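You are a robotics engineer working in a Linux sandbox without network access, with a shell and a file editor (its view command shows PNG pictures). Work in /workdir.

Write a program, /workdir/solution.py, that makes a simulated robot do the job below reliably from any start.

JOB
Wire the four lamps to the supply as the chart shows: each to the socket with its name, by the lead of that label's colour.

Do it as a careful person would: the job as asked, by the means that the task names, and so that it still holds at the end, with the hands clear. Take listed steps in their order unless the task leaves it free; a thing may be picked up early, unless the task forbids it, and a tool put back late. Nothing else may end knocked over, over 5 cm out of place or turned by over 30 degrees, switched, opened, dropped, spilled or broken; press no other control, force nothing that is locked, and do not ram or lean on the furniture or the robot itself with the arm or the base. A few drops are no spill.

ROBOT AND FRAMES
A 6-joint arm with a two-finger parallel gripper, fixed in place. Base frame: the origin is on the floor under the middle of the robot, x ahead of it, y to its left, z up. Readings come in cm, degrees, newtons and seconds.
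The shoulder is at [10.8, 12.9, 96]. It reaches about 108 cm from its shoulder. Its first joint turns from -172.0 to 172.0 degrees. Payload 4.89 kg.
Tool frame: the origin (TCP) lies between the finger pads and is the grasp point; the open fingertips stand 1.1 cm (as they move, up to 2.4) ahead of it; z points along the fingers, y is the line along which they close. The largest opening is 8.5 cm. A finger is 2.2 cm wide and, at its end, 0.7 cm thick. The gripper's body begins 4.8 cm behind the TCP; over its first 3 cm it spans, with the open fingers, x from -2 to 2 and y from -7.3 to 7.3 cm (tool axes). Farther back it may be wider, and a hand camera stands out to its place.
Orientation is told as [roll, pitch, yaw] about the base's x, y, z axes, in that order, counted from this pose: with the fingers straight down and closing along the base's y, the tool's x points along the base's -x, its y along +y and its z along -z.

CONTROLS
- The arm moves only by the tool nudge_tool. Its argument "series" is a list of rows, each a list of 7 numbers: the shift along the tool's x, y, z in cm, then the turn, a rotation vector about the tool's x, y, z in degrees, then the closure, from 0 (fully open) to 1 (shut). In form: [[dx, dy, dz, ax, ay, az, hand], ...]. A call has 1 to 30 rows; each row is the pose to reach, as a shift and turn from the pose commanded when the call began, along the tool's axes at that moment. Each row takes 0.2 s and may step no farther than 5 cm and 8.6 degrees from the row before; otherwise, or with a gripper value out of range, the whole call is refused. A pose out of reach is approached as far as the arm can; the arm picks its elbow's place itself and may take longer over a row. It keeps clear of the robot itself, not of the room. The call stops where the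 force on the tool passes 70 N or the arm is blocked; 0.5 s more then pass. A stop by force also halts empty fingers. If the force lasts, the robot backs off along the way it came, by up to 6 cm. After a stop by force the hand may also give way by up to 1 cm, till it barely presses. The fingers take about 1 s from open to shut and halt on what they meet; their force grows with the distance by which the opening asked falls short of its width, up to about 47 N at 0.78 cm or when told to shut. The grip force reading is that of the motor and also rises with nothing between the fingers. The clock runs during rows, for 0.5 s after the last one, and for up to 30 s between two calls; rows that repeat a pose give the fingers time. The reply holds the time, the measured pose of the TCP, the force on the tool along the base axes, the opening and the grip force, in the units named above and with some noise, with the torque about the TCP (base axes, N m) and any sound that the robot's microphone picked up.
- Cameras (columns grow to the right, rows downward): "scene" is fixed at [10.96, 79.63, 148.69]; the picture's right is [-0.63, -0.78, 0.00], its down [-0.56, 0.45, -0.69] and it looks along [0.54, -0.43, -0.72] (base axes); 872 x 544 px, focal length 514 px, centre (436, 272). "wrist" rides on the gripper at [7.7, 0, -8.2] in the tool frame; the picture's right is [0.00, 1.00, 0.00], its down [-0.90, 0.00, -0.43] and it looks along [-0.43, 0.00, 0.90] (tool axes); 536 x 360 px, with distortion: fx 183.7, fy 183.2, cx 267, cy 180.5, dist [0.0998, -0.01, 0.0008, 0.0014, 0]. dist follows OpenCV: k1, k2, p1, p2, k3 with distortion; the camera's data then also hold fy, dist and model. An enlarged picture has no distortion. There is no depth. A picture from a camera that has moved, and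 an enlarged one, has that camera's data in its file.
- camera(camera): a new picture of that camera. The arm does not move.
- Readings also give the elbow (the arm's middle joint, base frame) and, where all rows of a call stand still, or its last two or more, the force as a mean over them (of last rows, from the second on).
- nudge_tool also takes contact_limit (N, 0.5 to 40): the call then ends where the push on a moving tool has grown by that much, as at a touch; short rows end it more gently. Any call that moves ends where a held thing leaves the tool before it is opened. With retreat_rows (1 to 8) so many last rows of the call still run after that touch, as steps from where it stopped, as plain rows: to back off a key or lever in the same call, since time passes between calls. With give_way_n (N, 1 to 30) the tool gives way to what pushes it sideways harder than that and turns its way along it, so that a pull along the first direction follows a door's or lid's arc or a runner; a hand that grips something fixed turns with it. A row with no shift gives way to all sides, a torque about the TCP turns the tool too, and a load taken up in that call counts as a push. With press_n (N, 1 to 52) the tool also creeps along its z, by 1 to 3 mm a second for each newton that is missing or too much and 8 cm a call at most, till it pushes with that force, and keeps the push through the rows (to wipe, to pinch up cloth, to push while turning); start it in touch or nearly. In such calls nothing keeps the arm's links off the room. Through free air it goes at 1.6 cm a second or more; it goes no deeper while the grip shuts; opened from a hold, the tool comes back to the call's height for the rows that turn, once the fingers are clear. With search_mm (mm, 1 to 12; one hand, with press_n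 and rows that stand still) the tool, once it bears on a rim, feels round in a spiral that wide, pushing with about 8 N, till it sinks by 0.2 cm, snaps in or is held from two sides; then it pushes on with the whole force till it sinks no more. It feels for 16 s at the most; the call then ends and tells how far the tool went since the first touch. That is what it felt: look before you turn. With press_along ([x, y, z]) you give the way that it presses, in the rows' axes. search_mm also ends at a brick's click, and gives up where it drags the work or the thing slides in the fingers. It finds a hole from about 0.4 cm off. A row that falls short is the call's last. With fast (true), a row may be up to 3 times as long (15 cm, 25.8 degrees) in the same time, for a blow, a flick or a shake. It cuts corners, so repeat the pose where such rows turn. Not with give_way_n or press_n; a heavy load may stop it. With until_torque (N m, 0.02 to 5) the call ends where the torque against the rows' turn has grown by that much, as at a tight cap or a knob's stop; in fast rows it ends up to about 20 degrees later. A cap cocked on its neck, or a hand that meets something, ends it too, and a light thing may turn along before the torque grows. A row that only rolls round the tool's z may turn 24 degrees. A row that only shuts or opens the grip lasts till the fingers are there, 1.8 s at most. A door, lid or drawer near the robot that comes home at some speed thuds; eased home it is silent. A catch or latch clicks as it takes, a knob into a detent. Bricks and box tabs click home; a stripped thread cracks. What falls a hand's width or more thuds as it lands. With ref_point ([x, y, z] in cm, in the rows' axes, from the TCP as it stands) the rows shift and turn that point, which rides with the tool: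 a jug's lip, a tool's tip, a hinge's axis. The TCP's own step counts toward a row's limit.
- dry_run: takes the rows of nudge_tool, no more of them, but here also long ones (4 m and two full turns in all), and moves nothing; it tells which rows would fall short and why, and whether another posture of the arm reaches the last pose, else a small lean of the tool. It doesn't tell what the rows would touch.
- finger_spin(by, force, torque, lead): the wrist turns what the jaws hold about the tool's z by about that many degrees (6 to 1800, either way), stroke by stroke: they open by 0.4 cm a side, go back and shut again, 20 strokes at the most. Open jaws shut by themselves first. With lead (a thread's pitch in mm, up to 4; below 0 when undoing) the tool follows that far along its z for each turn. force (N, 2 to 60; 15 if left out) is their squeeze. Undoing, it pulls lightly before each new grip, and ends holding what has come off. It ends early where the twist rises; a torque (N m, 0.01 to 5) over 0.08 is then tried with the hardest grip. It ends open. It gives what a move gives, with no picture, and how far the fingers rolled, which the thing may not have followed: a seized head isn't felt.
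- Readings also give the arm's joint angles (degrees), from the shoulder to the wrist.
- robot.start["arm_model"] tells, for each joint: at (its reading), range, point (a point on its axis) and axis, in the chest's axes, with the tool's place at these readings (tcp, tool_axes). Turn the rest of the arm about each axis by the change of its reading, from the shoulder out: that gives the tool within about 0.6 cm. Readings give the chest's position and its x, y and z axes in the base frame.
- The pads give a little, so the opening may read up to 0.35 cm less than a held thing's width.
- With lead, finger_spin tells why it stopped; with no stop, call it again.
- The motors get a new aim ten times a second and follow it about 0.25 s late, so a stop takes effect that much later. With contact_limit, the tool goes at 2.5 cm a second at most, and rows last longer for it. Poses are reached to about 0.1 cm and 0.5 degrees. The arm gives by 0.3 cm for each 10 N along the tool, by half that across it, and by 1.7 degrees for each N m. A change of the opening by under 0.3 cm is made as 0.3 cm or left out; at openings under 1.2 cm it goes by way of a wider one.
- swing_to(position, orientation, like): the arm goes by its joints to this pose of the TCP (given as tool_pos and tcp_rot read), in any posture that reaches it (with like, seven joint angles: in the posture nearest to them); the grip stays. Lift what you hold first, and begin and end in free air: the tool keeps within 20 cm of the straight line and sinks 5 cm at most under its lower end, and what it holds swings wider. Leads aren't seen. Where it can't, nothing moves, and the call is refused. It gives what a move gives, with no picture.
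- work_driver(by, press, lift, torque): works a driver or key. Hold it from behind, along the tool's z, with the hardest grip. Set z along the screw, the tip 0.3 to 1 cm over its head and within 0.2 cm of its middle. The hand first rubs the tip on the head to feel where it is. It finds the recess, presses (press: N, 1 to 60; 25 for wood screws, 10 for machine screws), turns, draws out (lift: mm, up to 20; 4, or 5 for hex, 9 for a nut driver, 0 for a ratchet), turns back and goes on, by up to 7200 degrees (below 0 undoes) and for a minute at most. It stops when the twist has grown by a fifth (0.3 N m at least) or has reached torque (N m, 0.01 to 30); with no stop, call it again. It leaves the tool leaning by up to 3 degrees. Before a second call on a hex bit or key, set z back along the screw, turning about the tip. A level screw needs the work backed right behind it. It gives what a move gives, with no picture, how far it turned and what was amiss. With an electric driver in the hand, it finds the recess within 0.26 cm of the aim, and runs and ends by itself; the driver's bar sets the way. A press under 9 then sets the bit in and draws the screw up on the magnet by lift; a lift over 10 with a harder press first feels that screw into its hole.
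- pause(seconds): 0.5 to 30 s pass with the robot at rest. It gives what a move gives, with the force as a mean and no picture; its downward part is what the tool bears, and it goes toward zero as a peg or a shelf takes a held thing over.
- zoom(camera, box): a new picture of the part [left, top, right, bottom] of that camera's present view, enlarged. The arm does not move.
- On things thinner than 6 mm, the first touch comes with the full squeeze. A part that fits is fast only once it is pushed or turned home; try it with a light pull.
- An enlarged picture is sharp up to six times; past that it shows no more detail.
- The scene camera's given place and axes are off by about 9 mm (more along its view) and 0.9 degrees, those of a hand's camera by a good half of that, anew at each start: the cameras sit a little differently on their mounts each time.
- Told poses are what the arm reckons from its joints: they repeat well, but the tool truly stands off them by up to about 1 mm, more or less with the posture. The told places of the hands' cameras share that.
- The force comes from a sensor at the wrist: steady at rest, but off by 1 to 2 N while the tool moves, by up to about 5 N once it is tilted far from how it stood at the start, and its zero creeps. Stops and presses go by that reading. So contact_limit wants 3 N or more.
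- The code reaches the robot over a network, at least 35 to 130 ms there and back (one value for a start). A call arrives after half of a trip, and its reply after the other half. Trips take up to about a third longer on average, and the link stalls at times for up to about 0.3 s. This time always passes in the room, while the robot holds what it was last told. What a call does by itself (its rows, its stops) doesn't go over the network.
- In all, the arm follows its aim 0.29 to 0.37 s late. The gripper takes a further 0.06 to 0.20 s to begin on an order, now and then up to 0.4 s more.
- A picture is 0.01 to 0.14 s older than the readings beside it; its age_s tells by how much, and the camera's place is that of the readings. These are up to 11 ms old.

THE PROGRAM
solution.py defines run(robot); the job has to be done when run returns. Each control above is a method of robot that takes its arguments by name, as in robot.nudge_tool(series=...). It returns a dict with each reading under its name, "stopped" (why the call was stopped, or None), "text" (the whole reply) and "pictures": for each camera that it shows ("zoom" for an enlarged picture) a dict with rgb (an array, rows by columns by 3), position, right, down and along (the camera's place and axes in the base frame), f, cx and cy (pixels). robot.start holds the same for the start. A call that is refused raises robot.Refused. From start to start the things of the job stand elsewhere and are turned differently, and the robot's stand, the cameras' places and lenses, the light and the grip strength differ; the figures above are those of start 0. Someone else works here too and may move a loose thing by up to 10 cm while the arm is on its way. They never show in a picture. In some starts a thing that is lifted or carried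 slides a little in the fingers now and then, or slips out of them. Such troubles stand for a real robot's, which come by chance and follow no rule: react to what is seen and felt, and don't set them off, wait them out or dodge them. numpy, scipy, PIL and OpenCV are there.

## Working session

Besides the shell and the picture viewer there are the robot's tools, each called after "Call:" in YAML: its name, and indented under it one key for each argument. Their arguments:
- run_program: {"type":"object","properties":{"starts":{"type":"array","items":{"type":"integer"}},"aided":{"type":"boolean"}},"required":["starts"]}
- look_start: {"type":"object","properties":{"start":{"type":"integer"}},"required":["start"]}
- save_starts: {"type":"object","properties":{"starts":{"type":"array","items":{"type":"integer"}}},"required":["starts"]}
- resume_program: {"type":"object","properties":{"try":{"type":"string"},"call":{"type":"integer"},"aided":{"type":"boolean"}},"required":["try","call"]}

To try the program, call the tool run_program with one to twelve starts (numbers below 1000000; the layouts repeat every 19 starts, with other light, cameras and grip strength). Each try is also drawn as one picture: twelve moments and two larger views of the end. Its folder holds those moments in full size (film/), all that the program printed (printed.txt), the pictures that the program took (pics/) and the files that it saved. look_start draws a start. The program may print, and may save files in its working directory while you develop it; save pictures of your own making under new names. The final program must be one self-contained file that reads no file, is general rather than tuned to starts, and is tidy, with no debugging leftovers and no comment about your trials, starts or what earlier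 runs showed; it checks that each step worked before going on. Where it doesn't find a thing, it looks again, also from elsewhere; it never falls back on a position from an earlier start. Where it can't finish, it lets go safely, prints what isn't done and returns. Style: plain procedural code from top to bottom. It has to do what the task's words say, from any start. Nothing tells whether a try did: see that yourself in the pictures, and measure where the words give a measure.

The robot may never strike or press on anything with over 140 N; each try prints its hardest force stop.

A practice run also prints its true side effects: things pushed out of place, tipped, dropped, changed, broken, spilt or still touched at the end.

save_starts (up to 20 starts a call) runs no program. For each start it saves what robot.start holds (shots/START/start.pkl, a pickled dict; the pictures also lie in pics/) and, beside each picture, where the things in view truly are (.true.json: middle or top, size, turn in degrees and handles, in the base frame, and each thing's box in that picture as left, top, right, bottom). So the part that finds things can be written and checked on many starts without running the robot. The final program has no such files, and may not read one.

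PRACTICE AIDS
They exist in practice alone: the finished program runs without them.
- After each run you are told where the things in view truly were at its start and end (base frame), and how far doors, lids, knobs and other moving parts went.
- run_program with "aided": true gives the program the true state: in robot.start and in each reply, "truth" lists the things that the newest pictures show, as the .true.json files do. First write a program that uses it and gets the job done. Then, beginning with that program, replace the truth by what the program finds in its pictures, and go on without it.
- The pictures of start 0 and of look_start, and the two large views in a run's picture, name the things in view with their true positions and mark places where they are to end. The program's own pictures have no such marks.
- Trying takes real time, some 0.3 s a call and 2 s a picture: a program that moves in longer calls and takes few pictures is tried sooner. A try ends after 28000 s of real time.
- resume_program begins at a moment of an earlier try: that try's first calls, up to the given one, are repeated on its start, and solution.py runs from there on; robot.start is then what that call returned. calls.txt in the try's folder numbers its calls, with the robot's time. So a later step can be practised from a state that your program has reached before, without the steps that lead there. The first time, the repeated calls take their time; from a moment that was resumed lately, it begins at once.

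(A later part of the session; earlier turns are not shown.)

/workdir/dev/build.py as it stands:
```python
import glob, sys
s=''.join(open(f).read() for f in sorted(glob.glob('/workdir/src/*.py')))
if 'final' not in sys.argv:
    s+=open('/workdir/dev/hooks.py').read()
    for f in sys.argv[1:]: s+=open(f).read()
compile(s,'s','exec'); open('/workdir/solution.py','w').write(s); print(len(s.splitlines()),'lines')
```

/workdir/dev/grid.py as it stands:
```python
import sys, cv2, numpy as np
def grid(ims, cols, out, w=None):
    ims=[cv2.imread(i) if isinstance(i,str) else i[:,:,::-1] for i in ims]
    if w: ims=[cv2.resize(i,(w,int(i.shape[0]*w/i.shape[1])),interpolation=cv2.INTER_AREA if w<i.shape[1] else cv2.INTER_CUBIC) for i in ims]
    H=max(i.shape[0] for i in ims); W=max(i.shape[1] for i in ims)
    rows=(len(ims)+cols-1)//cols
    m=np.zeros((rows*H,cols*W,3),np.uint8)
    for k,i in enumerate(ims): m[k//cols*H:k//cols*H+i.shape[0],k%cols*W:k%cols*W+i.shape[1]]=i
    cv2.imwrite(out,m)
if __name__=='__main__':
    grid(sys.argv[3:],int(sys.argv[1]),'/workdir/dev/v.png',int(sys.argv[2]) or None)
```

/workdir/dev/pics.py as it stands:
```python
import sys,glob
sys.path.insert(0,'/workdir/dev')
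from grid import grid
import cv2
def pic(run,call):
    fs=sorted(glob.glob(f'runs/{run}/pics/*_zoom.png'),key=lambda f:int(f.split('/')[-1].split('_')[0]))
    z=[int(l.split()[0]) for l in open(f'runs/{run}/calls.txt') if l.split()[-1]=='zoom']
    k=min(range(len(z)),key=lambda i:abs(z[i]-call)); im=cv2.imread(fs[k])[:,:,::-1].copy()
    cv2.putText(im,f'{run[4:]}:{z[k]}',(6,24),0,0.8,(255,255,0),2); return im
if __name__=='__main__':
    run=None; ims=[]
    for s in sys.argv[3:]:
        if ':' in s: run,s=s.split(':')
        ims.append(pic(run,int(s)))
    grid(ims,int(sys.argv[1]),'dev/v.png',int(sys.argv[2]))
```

View /workdir/dev/v.png

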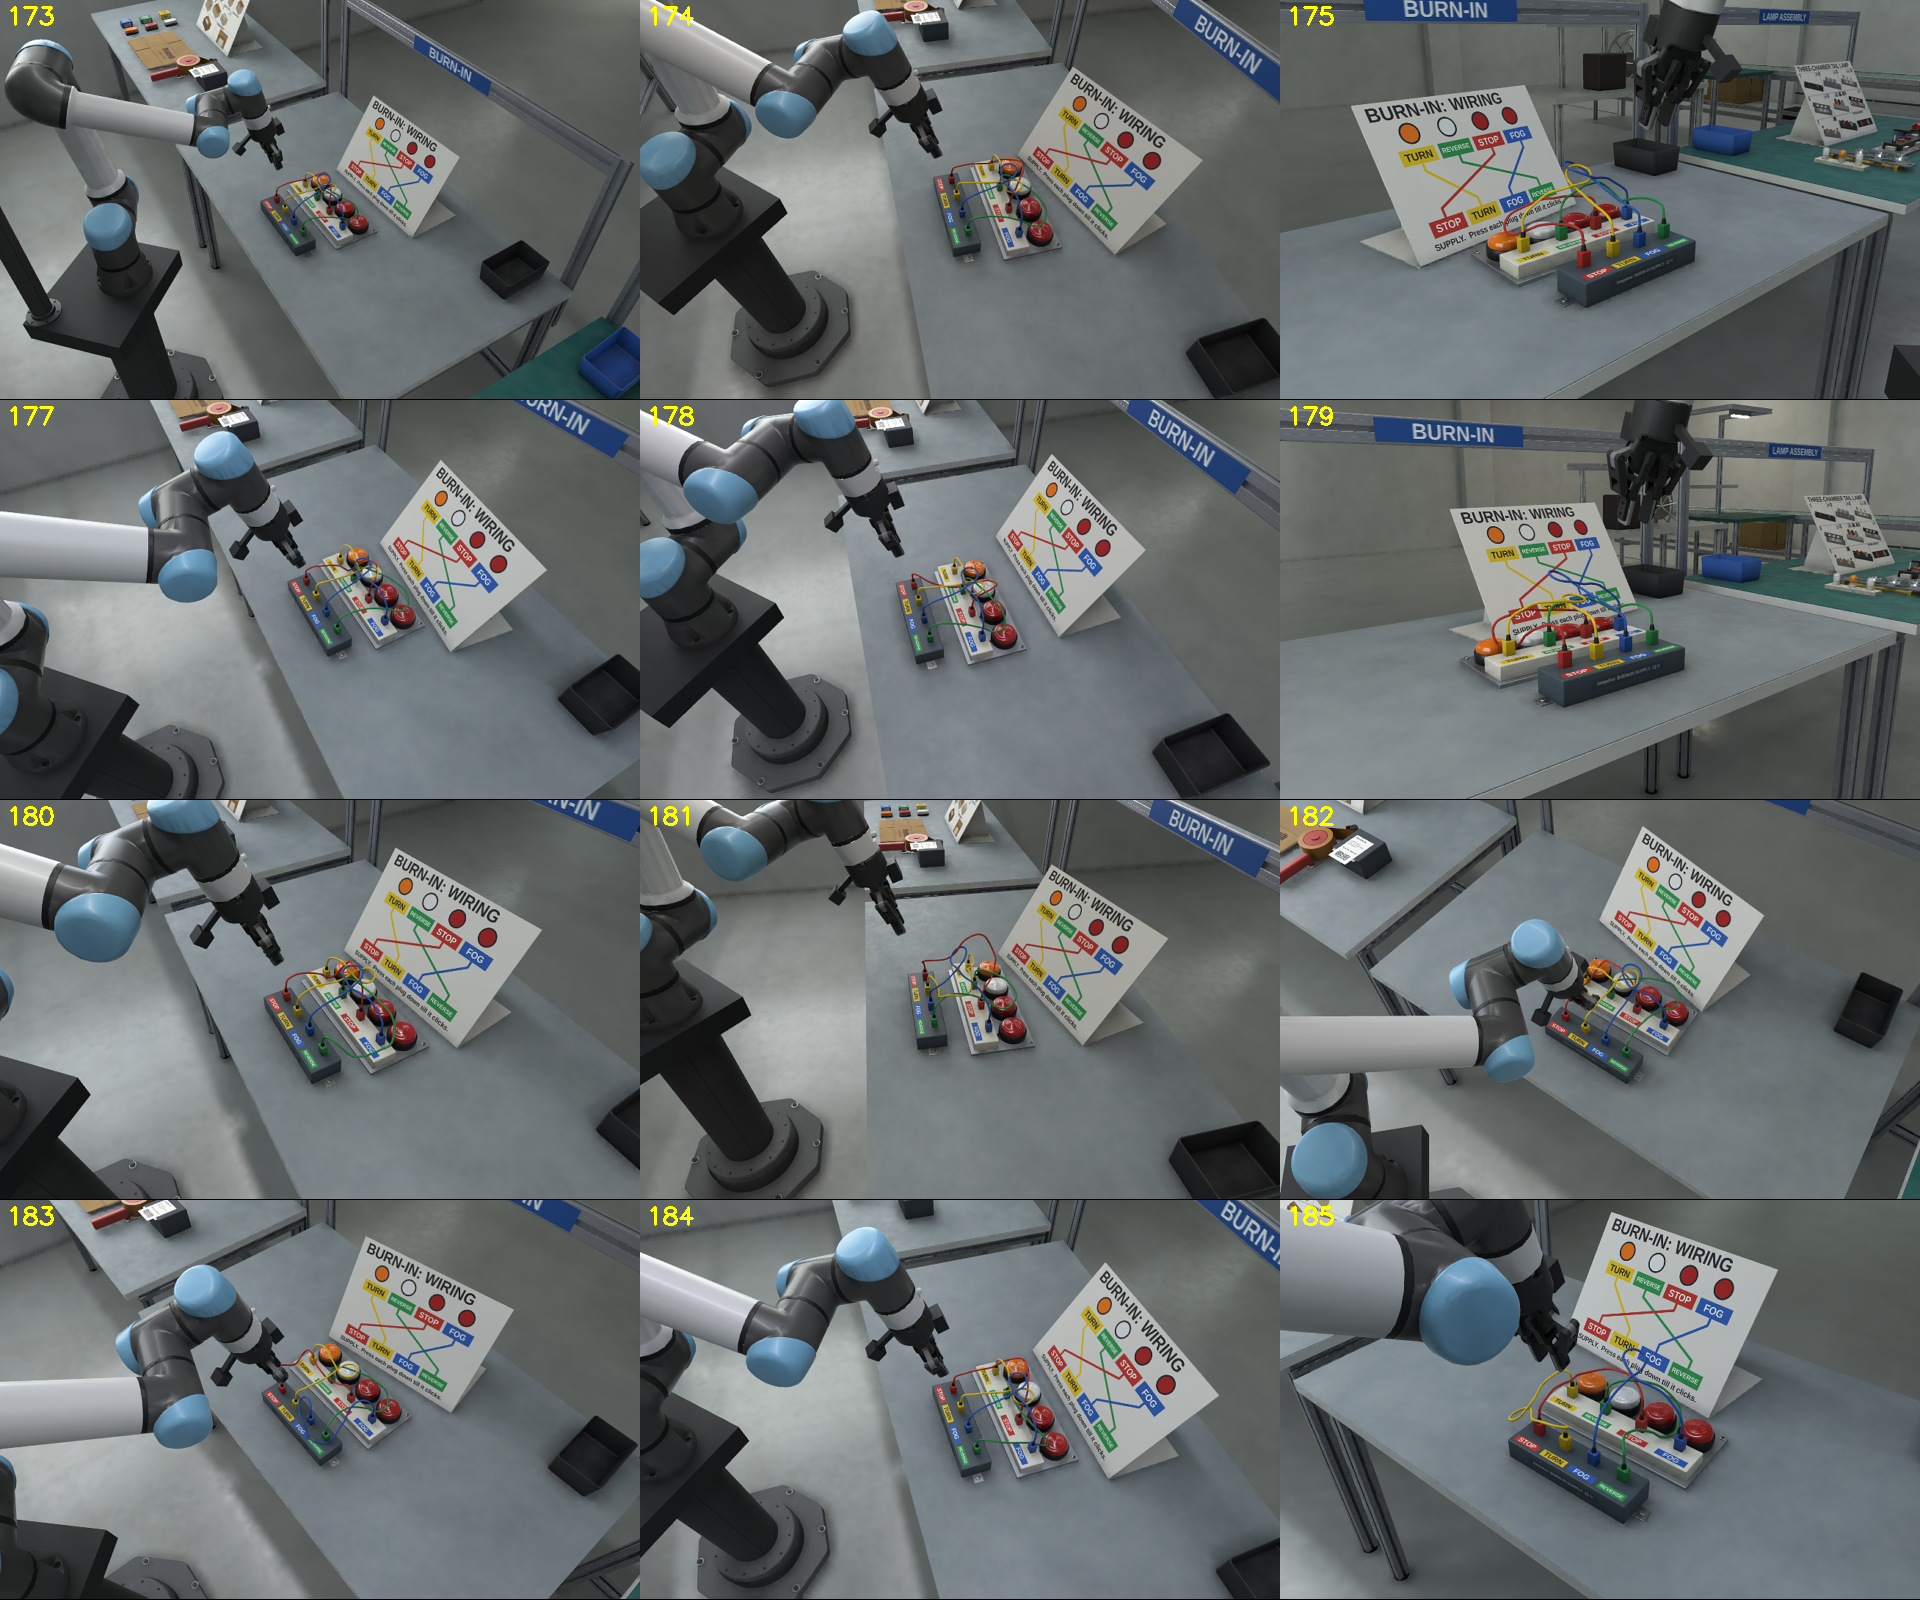

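```bash
cd /workdir; python3 - <<'E'
import glob,json,numpy as np
run='060_start179'
fs=sorted(glob.glob(f'runs/{run}/pics/*_zoom.json'),key=lambda f:int(f.split('/')[-1].split('_')[0]))
L=[l.split() for l in open(f'runs/{run}/calls.txt')]
z=[(int(l[0]),float(l[1])) for l in L if l[-1]=='zoom']
o=np.array([(44.2+56.9)/2,(57+44.2)/2,74]);a=np.radians(-45);R=np.array([[np.cos(a),-np.sin(a),0],[np.sin(a),np.cos(a),0],[0,0,1]])
last=0;out=[]
for (c,t),f in zip(z,fs):
    p=(np.array(json.load(open(f))['position'])-o)@R
    out.append(f"{c}(+{c-last}) {p.round(0).astype(int).tolist()}".replace(', ',',')); last=c
print('; '.join(out))
E
```

```text
1(+1) [-48,-62,31]; 3(+2) [0,1,36]; 5(+2) [0,2,34]; 7(+2) [11,2,29]; 9(+2) [0,-12,26]; 11(+2) [-11,2,29]; 13(+2) [0,5,29]; 15(+2) [0,-2,45]; 16(+1) [0,-2,45]; 18(+2) [-1,6,28]; 20(+2) [-12,-14,28]; 22(+2) [-32,-4,28]; 24(+2) [-19,-2,16]; 26(+2) [-19,-2,12]; 34(+8) [-20,4,28]; 36(+2) [-24,-20,28]; 38(+2) [-47,-12,28]; 40(+2) [-30,-1,17]; 42(+2) [-30,-1,13]; 45(+3) [-30,-1,16]; 47(+2) [4,0,13]; 52(+5) [5,0,10]; 70(+18) [4,0,9]; 77(+7) [0,-2,45]; 78(+1) [0,-2,45]; 80(+2) [-3,-6,38]; 82(+2) [10,-30,28]; 84(+2) [28,-11,28]; 86(+2) [12,-18,16]; 88(+2) [12,-18,12]; 96(+8) [39,-10,28]; 98(+2) [17,-26,28]; 100(+2) [8,0,38]; 102(+2) [21,-8,17]; 104(+2) [21,-8,14]; 107(+3) [21,-8,16]; 109(+2) [-4,0,10]; 114(+5) [-6,0,7]; 121(+7) [-4,-1,8]; 126(+5) [-6,-1,7]; 141(+15) [-4,-1,5]; 148(+7) [0,-2,45]; 149(+1) [0,-2,45]; 151(+2) [-4,4,38]; 153(+2) [-14,-16,33]; 155(+2) [-35,-4,28]; 157(+2) [-24,-3,15]; 159(+2) [-24,-3,12]; 167(+8) [-40,-11,28]; 169(+2) [-18,-21,28]; 171(+2) [-12,3,38]; 179(+8) [-41,-11,28]; 181(+2) [-20,-18,28]; 183(+2) [-12,3,38]; 185(+2) [-24,2,17]; 187(+2) [-24,1,14]; 190(+3) [-24,1,16]; 192(+2) [-9,-13,13]; 198(+6) [-10,-13,9];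 210(+12) [-9,-13,10]; 215(+5) [-11,-13,9]; 230(+15) [-9,-13,8]; 237(+7) [0,-2,45]; 238(+1) [0,-2,45]; 240(+2) [0,-3,38]; 242(+2) [12,-28,28]; 244(+2) [31,-9,28]; 246(+2) [17,-15,16]; 248(+2) [17,-15,12]; 256(+8) [39,-10,28]; 258(+2) [17,-26,28]; 260(+2) [8,0,38]; 262(+2) [20,-7,17]; 264(+2) [20,-7,14]; 267(+3) [20,-7,16]; 269(+2) [9,-13,12]; 274(+5) [10,-13,9]; 283(+9) [9,-13,9]; 288(+5) [11,-13,7]; 301(+13) [9,-13,7]; 308(+7) [0,-2,45]; 309(+1) [0,-2,45]; 311(+2) [15,0,38]; 313(+2) [21,-26,28]; 315(+2) [45,-12,28]; 317(+2) [28,-5,17]; 319(+2) [28,-5,13]; 322(+3) [28,-5,16]; 324(+2) [-3,-12,14]; 329(+5) [-5,-12,11]; 343(+14) [-3,-13,10]; 350(+7) [0,-2,45]; 351(+1) [0,-2,45]; 353(+2) [18,1,38]; 355(+2) [23,-26,28]; 357(+2) [47,-12,28]; 359(+2) [28,-8,17]; 361(+2) [28,-8,14]; 364(+3) [28,-8,16]; 367(+3) [-18,0,12]; 373(+6) [-14,0,9]; 389(+16) [-12,0,8]; 396(+7) [0,-2,45]; 397(+1) [0,-2,45]; 399(+2) [-8,1,38]; 401(+2) [-15,-23,28]; 403(+2) [-39,-9,28]; 405(+2) [-23,-3,17]; 407(+2) [-23,-3,14]; 410(+3) [-23,-3,16]; 412(+2) [3,-13,13]; 417(+5) [5,-13,10]; 425(+8) [3,-14,6]; 430(+5) [4,-14,5]; 439(+9) [3,-13,5]; 444(+5) [5,-14,5]; 469(+25) [3,-14,4]; 476(+7) [0,-2,45]; 477(+1) [0,-2,45]; 479(+2) [-12,-1,38]; 481(+2) [-17,-25,28]; 483(+2) [-42,-12,28]; 485(+2) [-23,-7,17]; 487(+2) [-22,-6,13]; 490(+3) [-22,-6,16]; 493(+3) [18,0,12]; 499(+6) [13,0,10]; 513(+14) [12,0,9]; 520(+7) [0,-16,33]; 521(+1) [0,-16,33]; 522(+1) [0,-16,33]; 523(+1) [0,-16,33]; 524(+1) [0,-16,33]; 525(+1) [0,-16,33]; 526(+1) [0,-16,33]; 527(+1) [0,-16,33]
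```

```bash
cd /workdir; python3 dev/pics.py 4 460 060_start179:410 412 417 425 430 439 444 469; sed -n 417,470p runs/060_start179/calls.txt | awk '{printf "%s:%.1f%s ", $1, $2-p, ($4=="zoom"?"z":""); p=$2}'
```

```text
417:739.9z 418:1.5 419:1.8 420:1.1 421:1.4 422:1.3 423:1.2 424:1.2 425:0.0z 426:1.7 427:1.2 428:1.3 429:1.4 430:0.0z 431:1.1 432:1.5 433:1.8 434:1.1 435:1.4 436:1.3 437:1.2 438:1.1 439:0.1z 440:1.7 441:1.2 442:1.3 443:1.4 444:0.0z 445:1.1 446:1.5 447:1.2 448:1.3 449:1.4 450:1.3 451:1.4 452:1.3 453:1.4 454:1.3 455:1.4 456:1.3 457:1.2 458:1.6 459:0.9 460:1.4 461:1.1 462:1.4 463:1.3 464:1.4 465:1.3 466:1.4 467:1.1 468:1.2 469:0.1z 470:1.0 
```

View /workdir/dev/v.png

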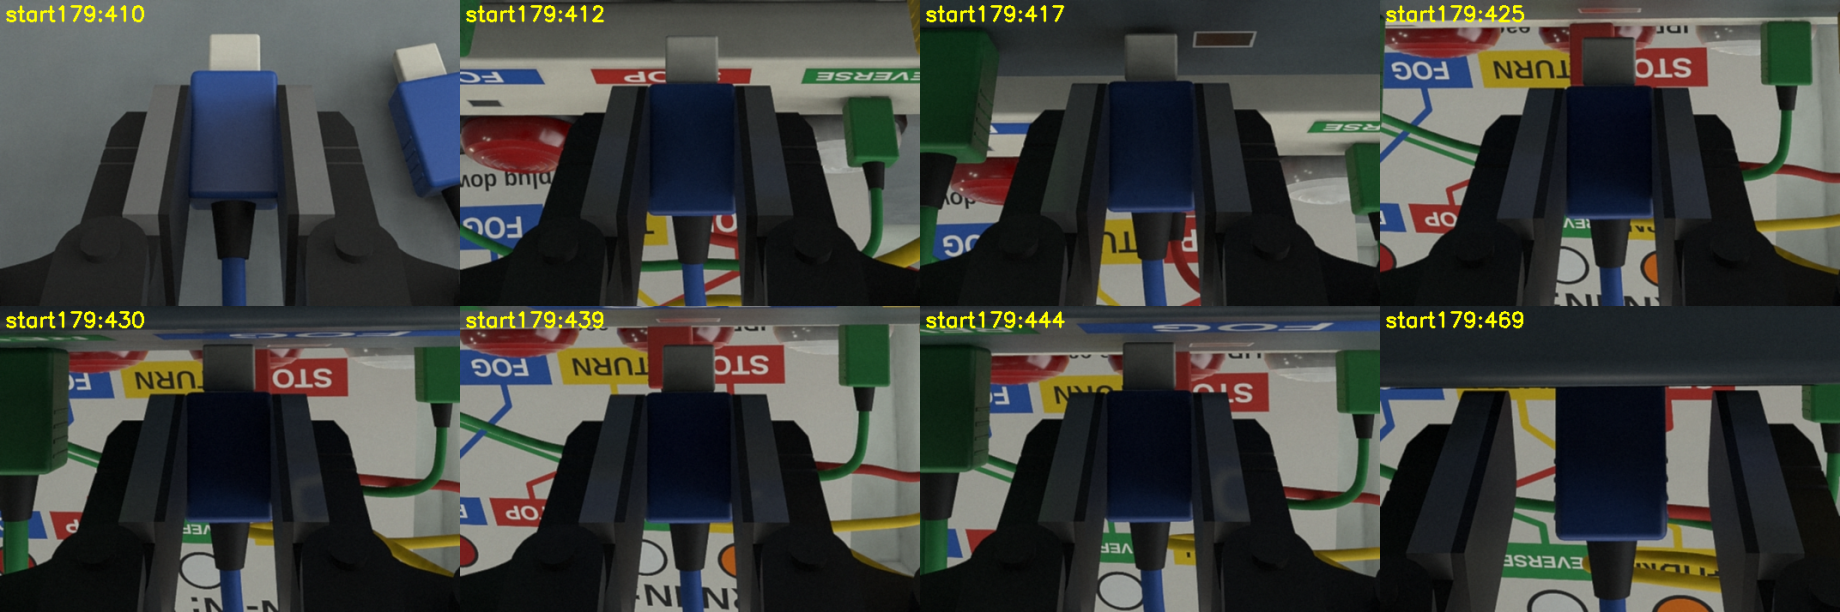

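```bash
cd /workdir; cp solution.py dev/final_060.py; cat > solution.py <<'E'
def run(robot):
    print(robot.start["t"], robot.start["stopped"], robot.start["contact_force"], robot.start["tcp_rot"])
E
```

```text
(no output)
```

Call:
resume_program:
  try: "060_start179"
  call: 443

```text
start 179: the program ran to its end; ended at 771 s after 0 calls; force stops 1, the hardest at 70 N; side effects: bi blue plug board is still touched; picture: runs/061_start179/film.png
truly, at the start (base frame, cm): blue test lead middle [33.8, 73.9, 74.3]; blue plug middle [25.6, 63.9, 74.7], turned -28.0 degrees; blue plug middle [29.9, 61.7, 74.7], turned -28.0 degrees; red test lead middle [47.5, 75.7, 74.3]; red plug middle [38.5, 69.0, 74.7], turned -67.0 degrees; red plug middle [40.4, 64.6, 74.7], turned -67.0 degrees; green test lead middle [62.5, 37.8, 74.3]; green plug middle [50.1, 33.2, 74.7], turned -45.0 degrees; green plug middle [53.5, 29.7, 74.7], turned -45.0 degrees; yellow test lead middle [73.3, 32.0, 74.3]; yellow plug middle [63.5, 23.7, 74.7], turned -39.0 degrees; yellow plug middle [67.2, 20.7, 74.7], turned -39.0 degrees
truly, at the end (base frame, cm): blue test lead middle [45.0, 59.2, 80.5]; blue plug middle [26.3, 62.2, 74.7], turned -95.0 degrees; blue plug middle [53.7, 47.3, 80.5], turned -46.0 degrees; red test lead middle [53.1, 64.0, 82.1]; red plug middle [44.2, 57.0, 79.5], turned -46.0 degrees; red plug middle [62.2, 56.6, 78.7], turned -44.0 degrees; green test lead middle [64.6, 53.2, 83.0]; green plug middle [56.6, 62.2, 78.7], turned -47.0 degrees; green plug middle [56.9, 44.2, 79.5], turned -44.0 degrees; yellow test lead middle [56.2, 59.6, 84.7]; yellow plug middle [48.4, 52.7, 79.5], turned -44.0 degrees; yellow plug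 middle [50.9, 67.9, 78.7], turned -45.0 degrees; wiring chart middle [86.4, 69.3, 87.3], turned -36.0 degrees
771.2 None [-0.1, 2.4, 5.3] [0.7, -57.0, 44.6]
```

Call:
resume_program:
  try: "060_start179"
  call: 423

```text
start 179: the program ran to its end; ended at 748 s after 0 calls; force stops 1, the hardest at 70 N; side effects: bi blue plug board is still touched; picture: runs/062_start179/film.png
truly, at the start (base frame, cm): blue test lead middle [33.8, 73.9, 74.3]; blue plug middle [25.6, 63.9, 74.7], turned -28.0 degrees; blue plug middle [29.9, 61.7, 74.7], turned -28.0 degrees; red test lead middle [47.5, 75.7, 74.3]; red plug middle [38.5, 69.0, 74.7], turned -67.0 degrees; red plug middle [40.4, 64.6, 74.7], turned -67.0 degrees; green test lead middle [62.5, 37.8, 74.3]; green plug middle [50.1, 33.2, 74.7], turned -45.0 degrees; green plug middle [53.5, 29.7, 74.7], turned -45.0 degrees; yellow test lead middle [73.3, 32.0, 74.3]; yellow plug middle [63.5, 23.7, 74.7], turned -39.0 degrees; yellow plug middle [67.2, 20.7, 74.7], turned -39.0 degrees
truly, at the end (base frame, cm): blue test lead middle [44.7, 59.9, 80.3]; blue plug middle [26.3, 62.3, 74.7], turned -93.0 degrees; blue plug middle [52.4, 48.2, 80.5], turned -46.0 degrees; red test lead middle [53.1, 64.0, 82.1]; red plug middle [44.2, 57.0, 79.5], turned -46.0 degrees; red plug middle [62.2, 56.6, 78.7], turned -44.0 degrees; green test lead middle [64.6, 53.2, 83.0]; green plug middle [56.6, 62.2, 78.7], turned -47.0 degrees; green plug middle [56.9, 44.2, 79.5], turned -44.0 degrees; yellow test lead middle [56.2, 59.6, 84.7]; yellow plug middle [48.4, 52.7, 79.5], turned -44.0 degrees; yellow plug middle [50.9, 67.9, 78.7], turned -45.0 degrees; wiring chart middle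 [86.4, 69.3, 87.3], turned -36.0 degrees
748.2 None [0.8, 2.3, 2.2] [0.6, -58.5, 44.5]
```

```bash
cd /workdir; cat solution.py; wc -l dev/final_060.py; cmp dev/final_060.py runs/060_start179/solution.py && echo same
```

```text
def run(robot):
    print(robot.start["t"], robot.start["stopped"], robot.start["contact_force"], robot.start["tcp_rot"])
1643 dev/final_060.py
same
```

Call:
resume_program:
  try: "060_start179"
  call: 235

```text
start 179: the program ran to its end; ended at 404 s after 0 calls; force stops 1, the hardest at 70 N; side effects: none; picture: runs/063_start179/film.png
truly, at the start (base frame, cm): blue test lead middle [33.8, 73.9, 74.3]; blue plug middle [25.6, 63.9, 74.7], turned -28.0 degrees; blue plug middle [29.9, 61.7, 74.7], turned -28.0 degrees; red test lead middle [47.5, 75.7, 74.3]; red plug middle [38.5, 69.0, 74.7], turned -67.0 degrees; red plug middle [40.4, 64.6, 74.7], turned -67.0 degrees; green test lead middle [62.5, 37.8, 74.3]; green plug middle [50.1, 33.2, 74.7], turned -45.0 degrees; green plug middle [53.5, 29.7, 74.7], turned -45.0 degrees; yellow test lead middle [73.3, 32.0, 74.3]; yellow plug middle [63.5, 23.7, 74.7], turned -39.0 degrees; yellow plug middle [67.2, 20.7, 74.7], turned -39.0 degrees
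truly, at the end (base frame, cm): blue test lead middle [33.2, 74.2, 74.3]; blue plug middle [25.6, 63.9, 74.7], turned -27.0 degrees; blue plug middle [30.1, 61.6, 74.7], turned -25.0 degrees; red test lead middle [51.7, 64.7, 83.9]; red plug middle [44.2, 57.0, 79.5], turned -45.0 degrees; red plug middle [62.2, 56.6, 78.7], turned -45.0 degrees; green test lead middle [62.2, 49.7, 78.8]; green plug middle [56.5, 62.2, 78.7], turned -45.0 degrees; green plug middle [53.9, 32.8, 74.7], turned -21.0 degrees; yellow test lead middle [73.3, 32.0, 74.3]; yellow plug middle [63.5, 23.7, 74.7], turned -39.0 degrees; yellow plug middle [67.2, 20.7, 74.7], turned -39.0 degrees
403.6 None [0.0, -0.3, 0.0] [0.3, 0.1, 45.1]
```

Call:
resume_program:
  try: "060_start179"
  call: 76

```text
start 179: the program ran to its end; ended at 137 s after 0 calls; force stops 0; side effects: none; picture: runs/064_start179/film.png
truly, at the start (base frame, cm): blue test lead middle [33.8, 73.9, 74.3]; blue plug middle [25.6, 63.9, 74.7], turned -28.0 degrees; blue plug middle [29.9, 61.7, 74.7], turned -28.0 degrees; red test lead middle [47.5, 75.7, 74.3]; red plug middle [38.5, 69.0, 74.7], turned -67.0 degrees; red plug middle [40.4, 64.6, 74.7], turned -67.0 degrees; green test lead middle [62.5, 37.8, 74.3]; green plug middle [50.1, 33.2, 74.7], turned -45.0 degrees; green plug middle [53.5, 29.7, 74.7], turned -45.0 degrees; yellow test lead middle [73.3, 32.0, 74.3]; yellow plug middle [63.5, 23.7, 74.7], turned -39.0 degrees; yellow plug middle [67.2, 20.7, 74.7], turned -39.0 degrees
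truly, at the end (base frame, cm): blue test lead middle [33.2, 74.1, 74.3]; blue plug middle [25.6, 63.9, 74.7], turned -28.0 degrees; blue plug middle [29.8, 61.6, 74.7], turned -29.0 degrees; red test lead middle [53.1, 68.0, 78.9]; red plug middle [36.9, 65.2, 74.7], turned -87.0 degrees; red plug middle [62.3, 56.6, 78.7], turned -45.0 degrees; green test lead middle [62.5, 37.8, 74.3]; green plug middle [50.1, 33.2, 74.7], turned -45.0 degrees; green plug middle [53.5, 29.7, 74.7], turned -45.0 degrees; yellow test lead middle [73.3, 32.0, 74.3]; yellow plug middle [63.5, 23.7, 74.7], turned -39.0 degrees; yellow plug middle [67.2, 20.7, 74.7], turned -39.0 degrees
137.0 None [0.0, -0.4, -0.5] [0.0, 4.9, 45.3]
```

```bash
cd /workdir; sed -n 1,235p runs/060_start179/calls.txt | awk '{printf "%s:%.1f%s ", $1, $2-p, ($4=="zoom"?"z":""); p=$2}'
```

```text
1:0.1z 2:3.3 3:0.0z 4:1.8 5:0.1z 6:3.4 7:0.0z 8:3.4 9:0.1z 10:3.3 11:0.1z 12:3.4 13:0.0z 14:2.6 15:0.1z 16:0.1z 17:2.1 18:0.0z 19:2.0 20:0.0z 21:2.0 22:0.1z 23:3.2 24:0.0z 25:2.5 26:0.1z 27:1.4 28:1.3 29:9.1 30:1.7 31:1.2 32:3.3 33:3.4 34:0.1z 35:1.9 36:0.1z 37:2.0 38:0.1z 39:4.3 40:0.0z 41:2.7 42:0.0z 43:1.5 44:1.3 45:0.1z 46:21.3 47:0.1z 48:1.6 49:1.1 50:1.4 51:1.3 52:0.1z 53:1.3 54:1.6 55:1.7 56:1.8 57:1.7 58:1.8 59:1.7 60:1.2 61:1.3 62:1.4 63:1.3 64:1.4 65:1.4 66:1.3 67:1.4 68:1.1 69:1.4 70:0.0z 71:1.1 72:3.3 73:1.2 74:2.5 75:6.5 76:1.4 77:0.1z 78:0.1z 79:1.6 80:0.1z 81:2.4 82:0.0z 83:2.2 84:0.1z 85:3.1 86:0.1z 87:2.6 88:0.1z 89:1.6 90:1.4 91:6.4 92:1.8 93:1.3 94:3.4 95:2.3 96:0.1z 97:2.1 98:0.1z 99:2.4 100:0.1z 101:4.3 102:0.0z 103:2.7 104:0.0z 105:1.7 106:1.3 107:0.1z 108:18.6 109:0.1z 110:1.6 111:1.1 112:1.4 113:1.4 114:0.0z 115:1.0 116:1.6 117:1.2 118:1.3 119:1.2 120:1.1 121:0.1z 122:1.7 123:1.2 124:1.3 125:1.4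 126:0.0z 127:1.1 128:1.5 129:1.2 130:1.3 131:1.4 132:1.3 133:1.4 134:1.3 135:1.4 136:1.3 137:1.4 138:1.3 139:0.6 140:1.8 141:0.1z 142:1.0 143:3.3 144:1.2 145:3.0 146:6.6 147:1.3 148:0.1z 149:0.1z 150:1.6 151:0.1z 152:2.2 153:0.0z 154:2.4 155:0.1z 156:4.8 157:0.1z 158:2.4 159:0.1z 160:1.6 161:1.4 162:5.4 163:1.3 164:1.4 165:3.4 166:2.7 167:0.1z 168:2.0 169:0.0z 170:2.4 171:0.1z 172:4.7 173:2.4 174:1.5 175:2.5 176:1.4 177:3.4 178:3.6 179:0.0z 180:2.0 181:0.1z 182:2.2 183:0.0z 184:5.3 185:0.0z 186:2.5 187:0.0z 188:1.7 189:1.3 190:0.1z 191:13.8 192:0.1z 193:1.9 194:1.1 195:1.4 196:1.3 197:1.4 198:0.0z 199:1.4 200:1.5 201:1.8 202:1.7 203:1.8 204:1.7 205:1.2 206:1.3 207:1.4 208:1.1 209:1.2 210:0.1z 211:1.7 212:1.1 213:1.4 214:1.3 215:0.1z 216:1.0 217:1.6 218:1.2 219:1.3 220:1.4 221:1.3 222:1.4 223:1.3 224:1.4 225:1.3 226:1.4 227:1.3 228:1.2 229:1.3 230:0.1z 231:1.1 232:3.3 233:3.8 234:2.3 235:6.6 
```

Call:
resume_program:
  try: "060_start179"
  call: 139

```text
start 179: the program ran to its end; ended at 237 s after 0 calls; force stops 0; side effects: bi green plug supply is still touched; picture: runs/065_start179/film.png
truly, at the start (base frame, cm): blue test lead middle [33.8, 73.9, 74.3]; blue plug middle [25.6, 63.9, 74.7], turned -28.0 degrees; blue plug middle [29.9, 61.7, 74.7], turned -28.0 degrees; red test lead middle [47.5, 75.7, 74.3]; red plug middle [38.5, 69.0, 74.7], turned -67.0 degrees; red plug middle [40.4, 64.6, 74.7], turned -67.0 degrees; green test lead middle [62.5, 37.8, 74.3]; green plug middle [50.1, 33.2, 74.7], turned -45.0 degrees; green plug middle [53.5, 29.7, 74.7], turned -45.0 degrees; yellow test lead middle [73.3, 32.0, 74.3]; yellow plug middle [63.5, 23.7, 74.7], turned -39.0 degrees; yellow plug middle [67.2, 20.7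, 74.7], turned -39.0 degrees
truly, at the end (base frame, cm): blue test lead middle [33.2, 74.1, 74.3]; blue plug middle [25.6, 63.9, 74.7], turned -28.0 degrees; blue plug middle [29.8, 61.6, 74.7], turned -29.0 degrees; red test lead middle [53.1, 68.0, 78.9]; red plug middle [36.9, 65.2, 74.7], turned -87.0 degrees; red plug middle [62.2, 56.6, 78.7], turned -45.0 degrees; green test lead middle [62.3, 49.5, 79.4]; green plug middle [56.5, 62.2, 79.7], turned -45.0 degrees; green plug middle [55.0, 32.6, 74.7], turned -17.0 degrees; yellow test lead middle [73.3, 32.0, 74.3]; yellow plug middle [63.5, 23.7, 74.7], turned -39.0 degrees; yellow plug middle [67.2, 20.7, 74.7], turned -39.0 degrees; wiring chart middle [86.4, 69.3, 87.3], turned -36.0 degrees
237.1 None [0.0, 2.2, 17.8] [-0.1, -53.4, 45.0]
```

```bash
cd /workdir; sed -n '126,142p;235p;423p' runs/060_start179/calls.txt | tr '\n' ';'; python3 dev/pics.py 4 460 060_start179:109 114 121 126 141 198 215 230
```

```text
126 219.9 s zoom;127 221.0 s nudge_tool;128 222.5 s nudge_tool;129 223.7 s nudge_tool;130 225.0 s nudge_tool;131 226.4 s nudge_tool;132 227.7 s nudge_tool;133 229.1 s nudge_tool;134 230.4 s nudge_tool;135 231.8 s nudge_tool;136 233.1 s nudge_tool;137 234.5 s nudge_tool;138 235.8 s nudge_tool;139 236.4 s nudge_tool;140 238.2 s nudge_tool;141 238.3 s zoom;142 239.3 s nudge_tool;235 403.6 s nudge_tool;423 748.2 s nudge_tool;
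```

View /workdir/dev/v.png

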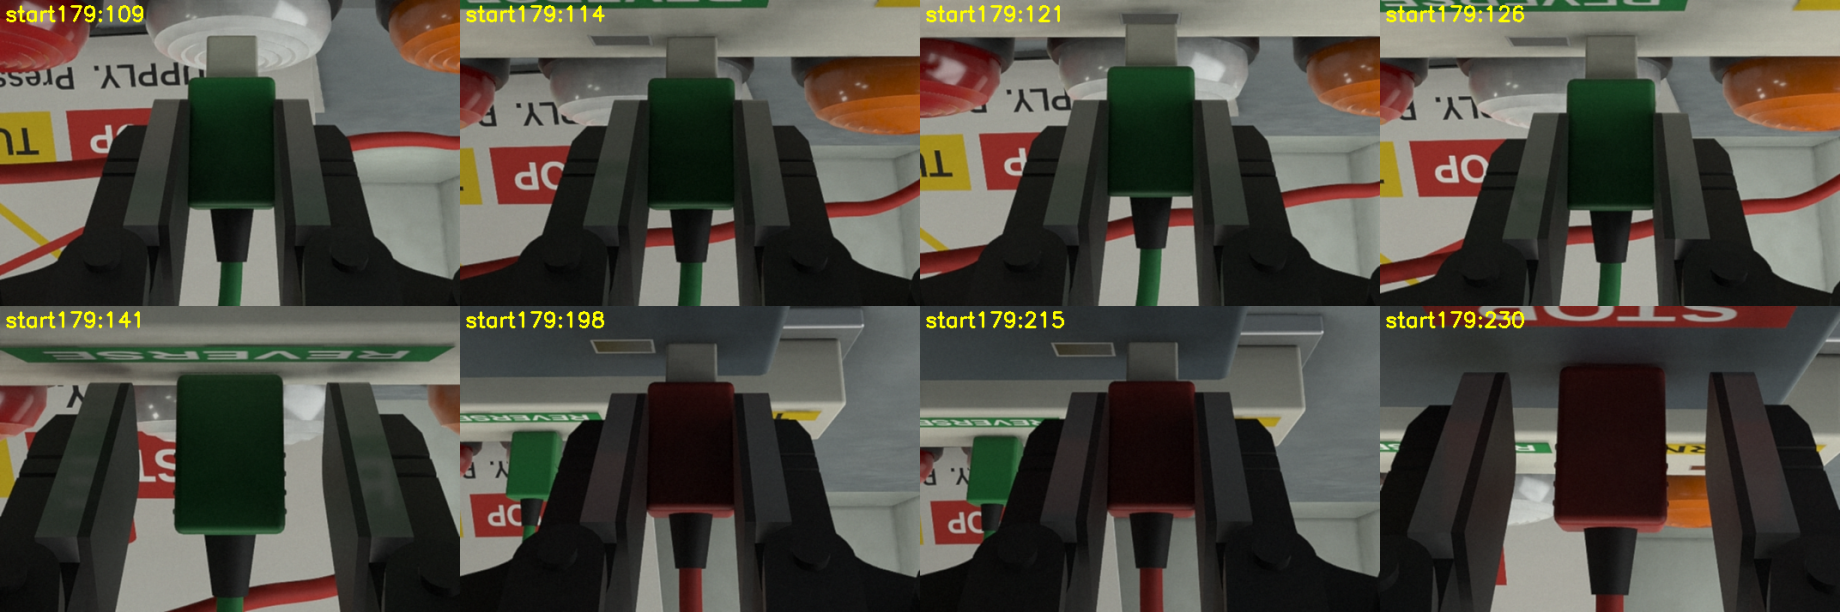

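```bash
cd /workdir; python3 dev/build.py final; cmp solution.py dev/final_060.py && echo identical
```

```text
1643 lines
identical
```

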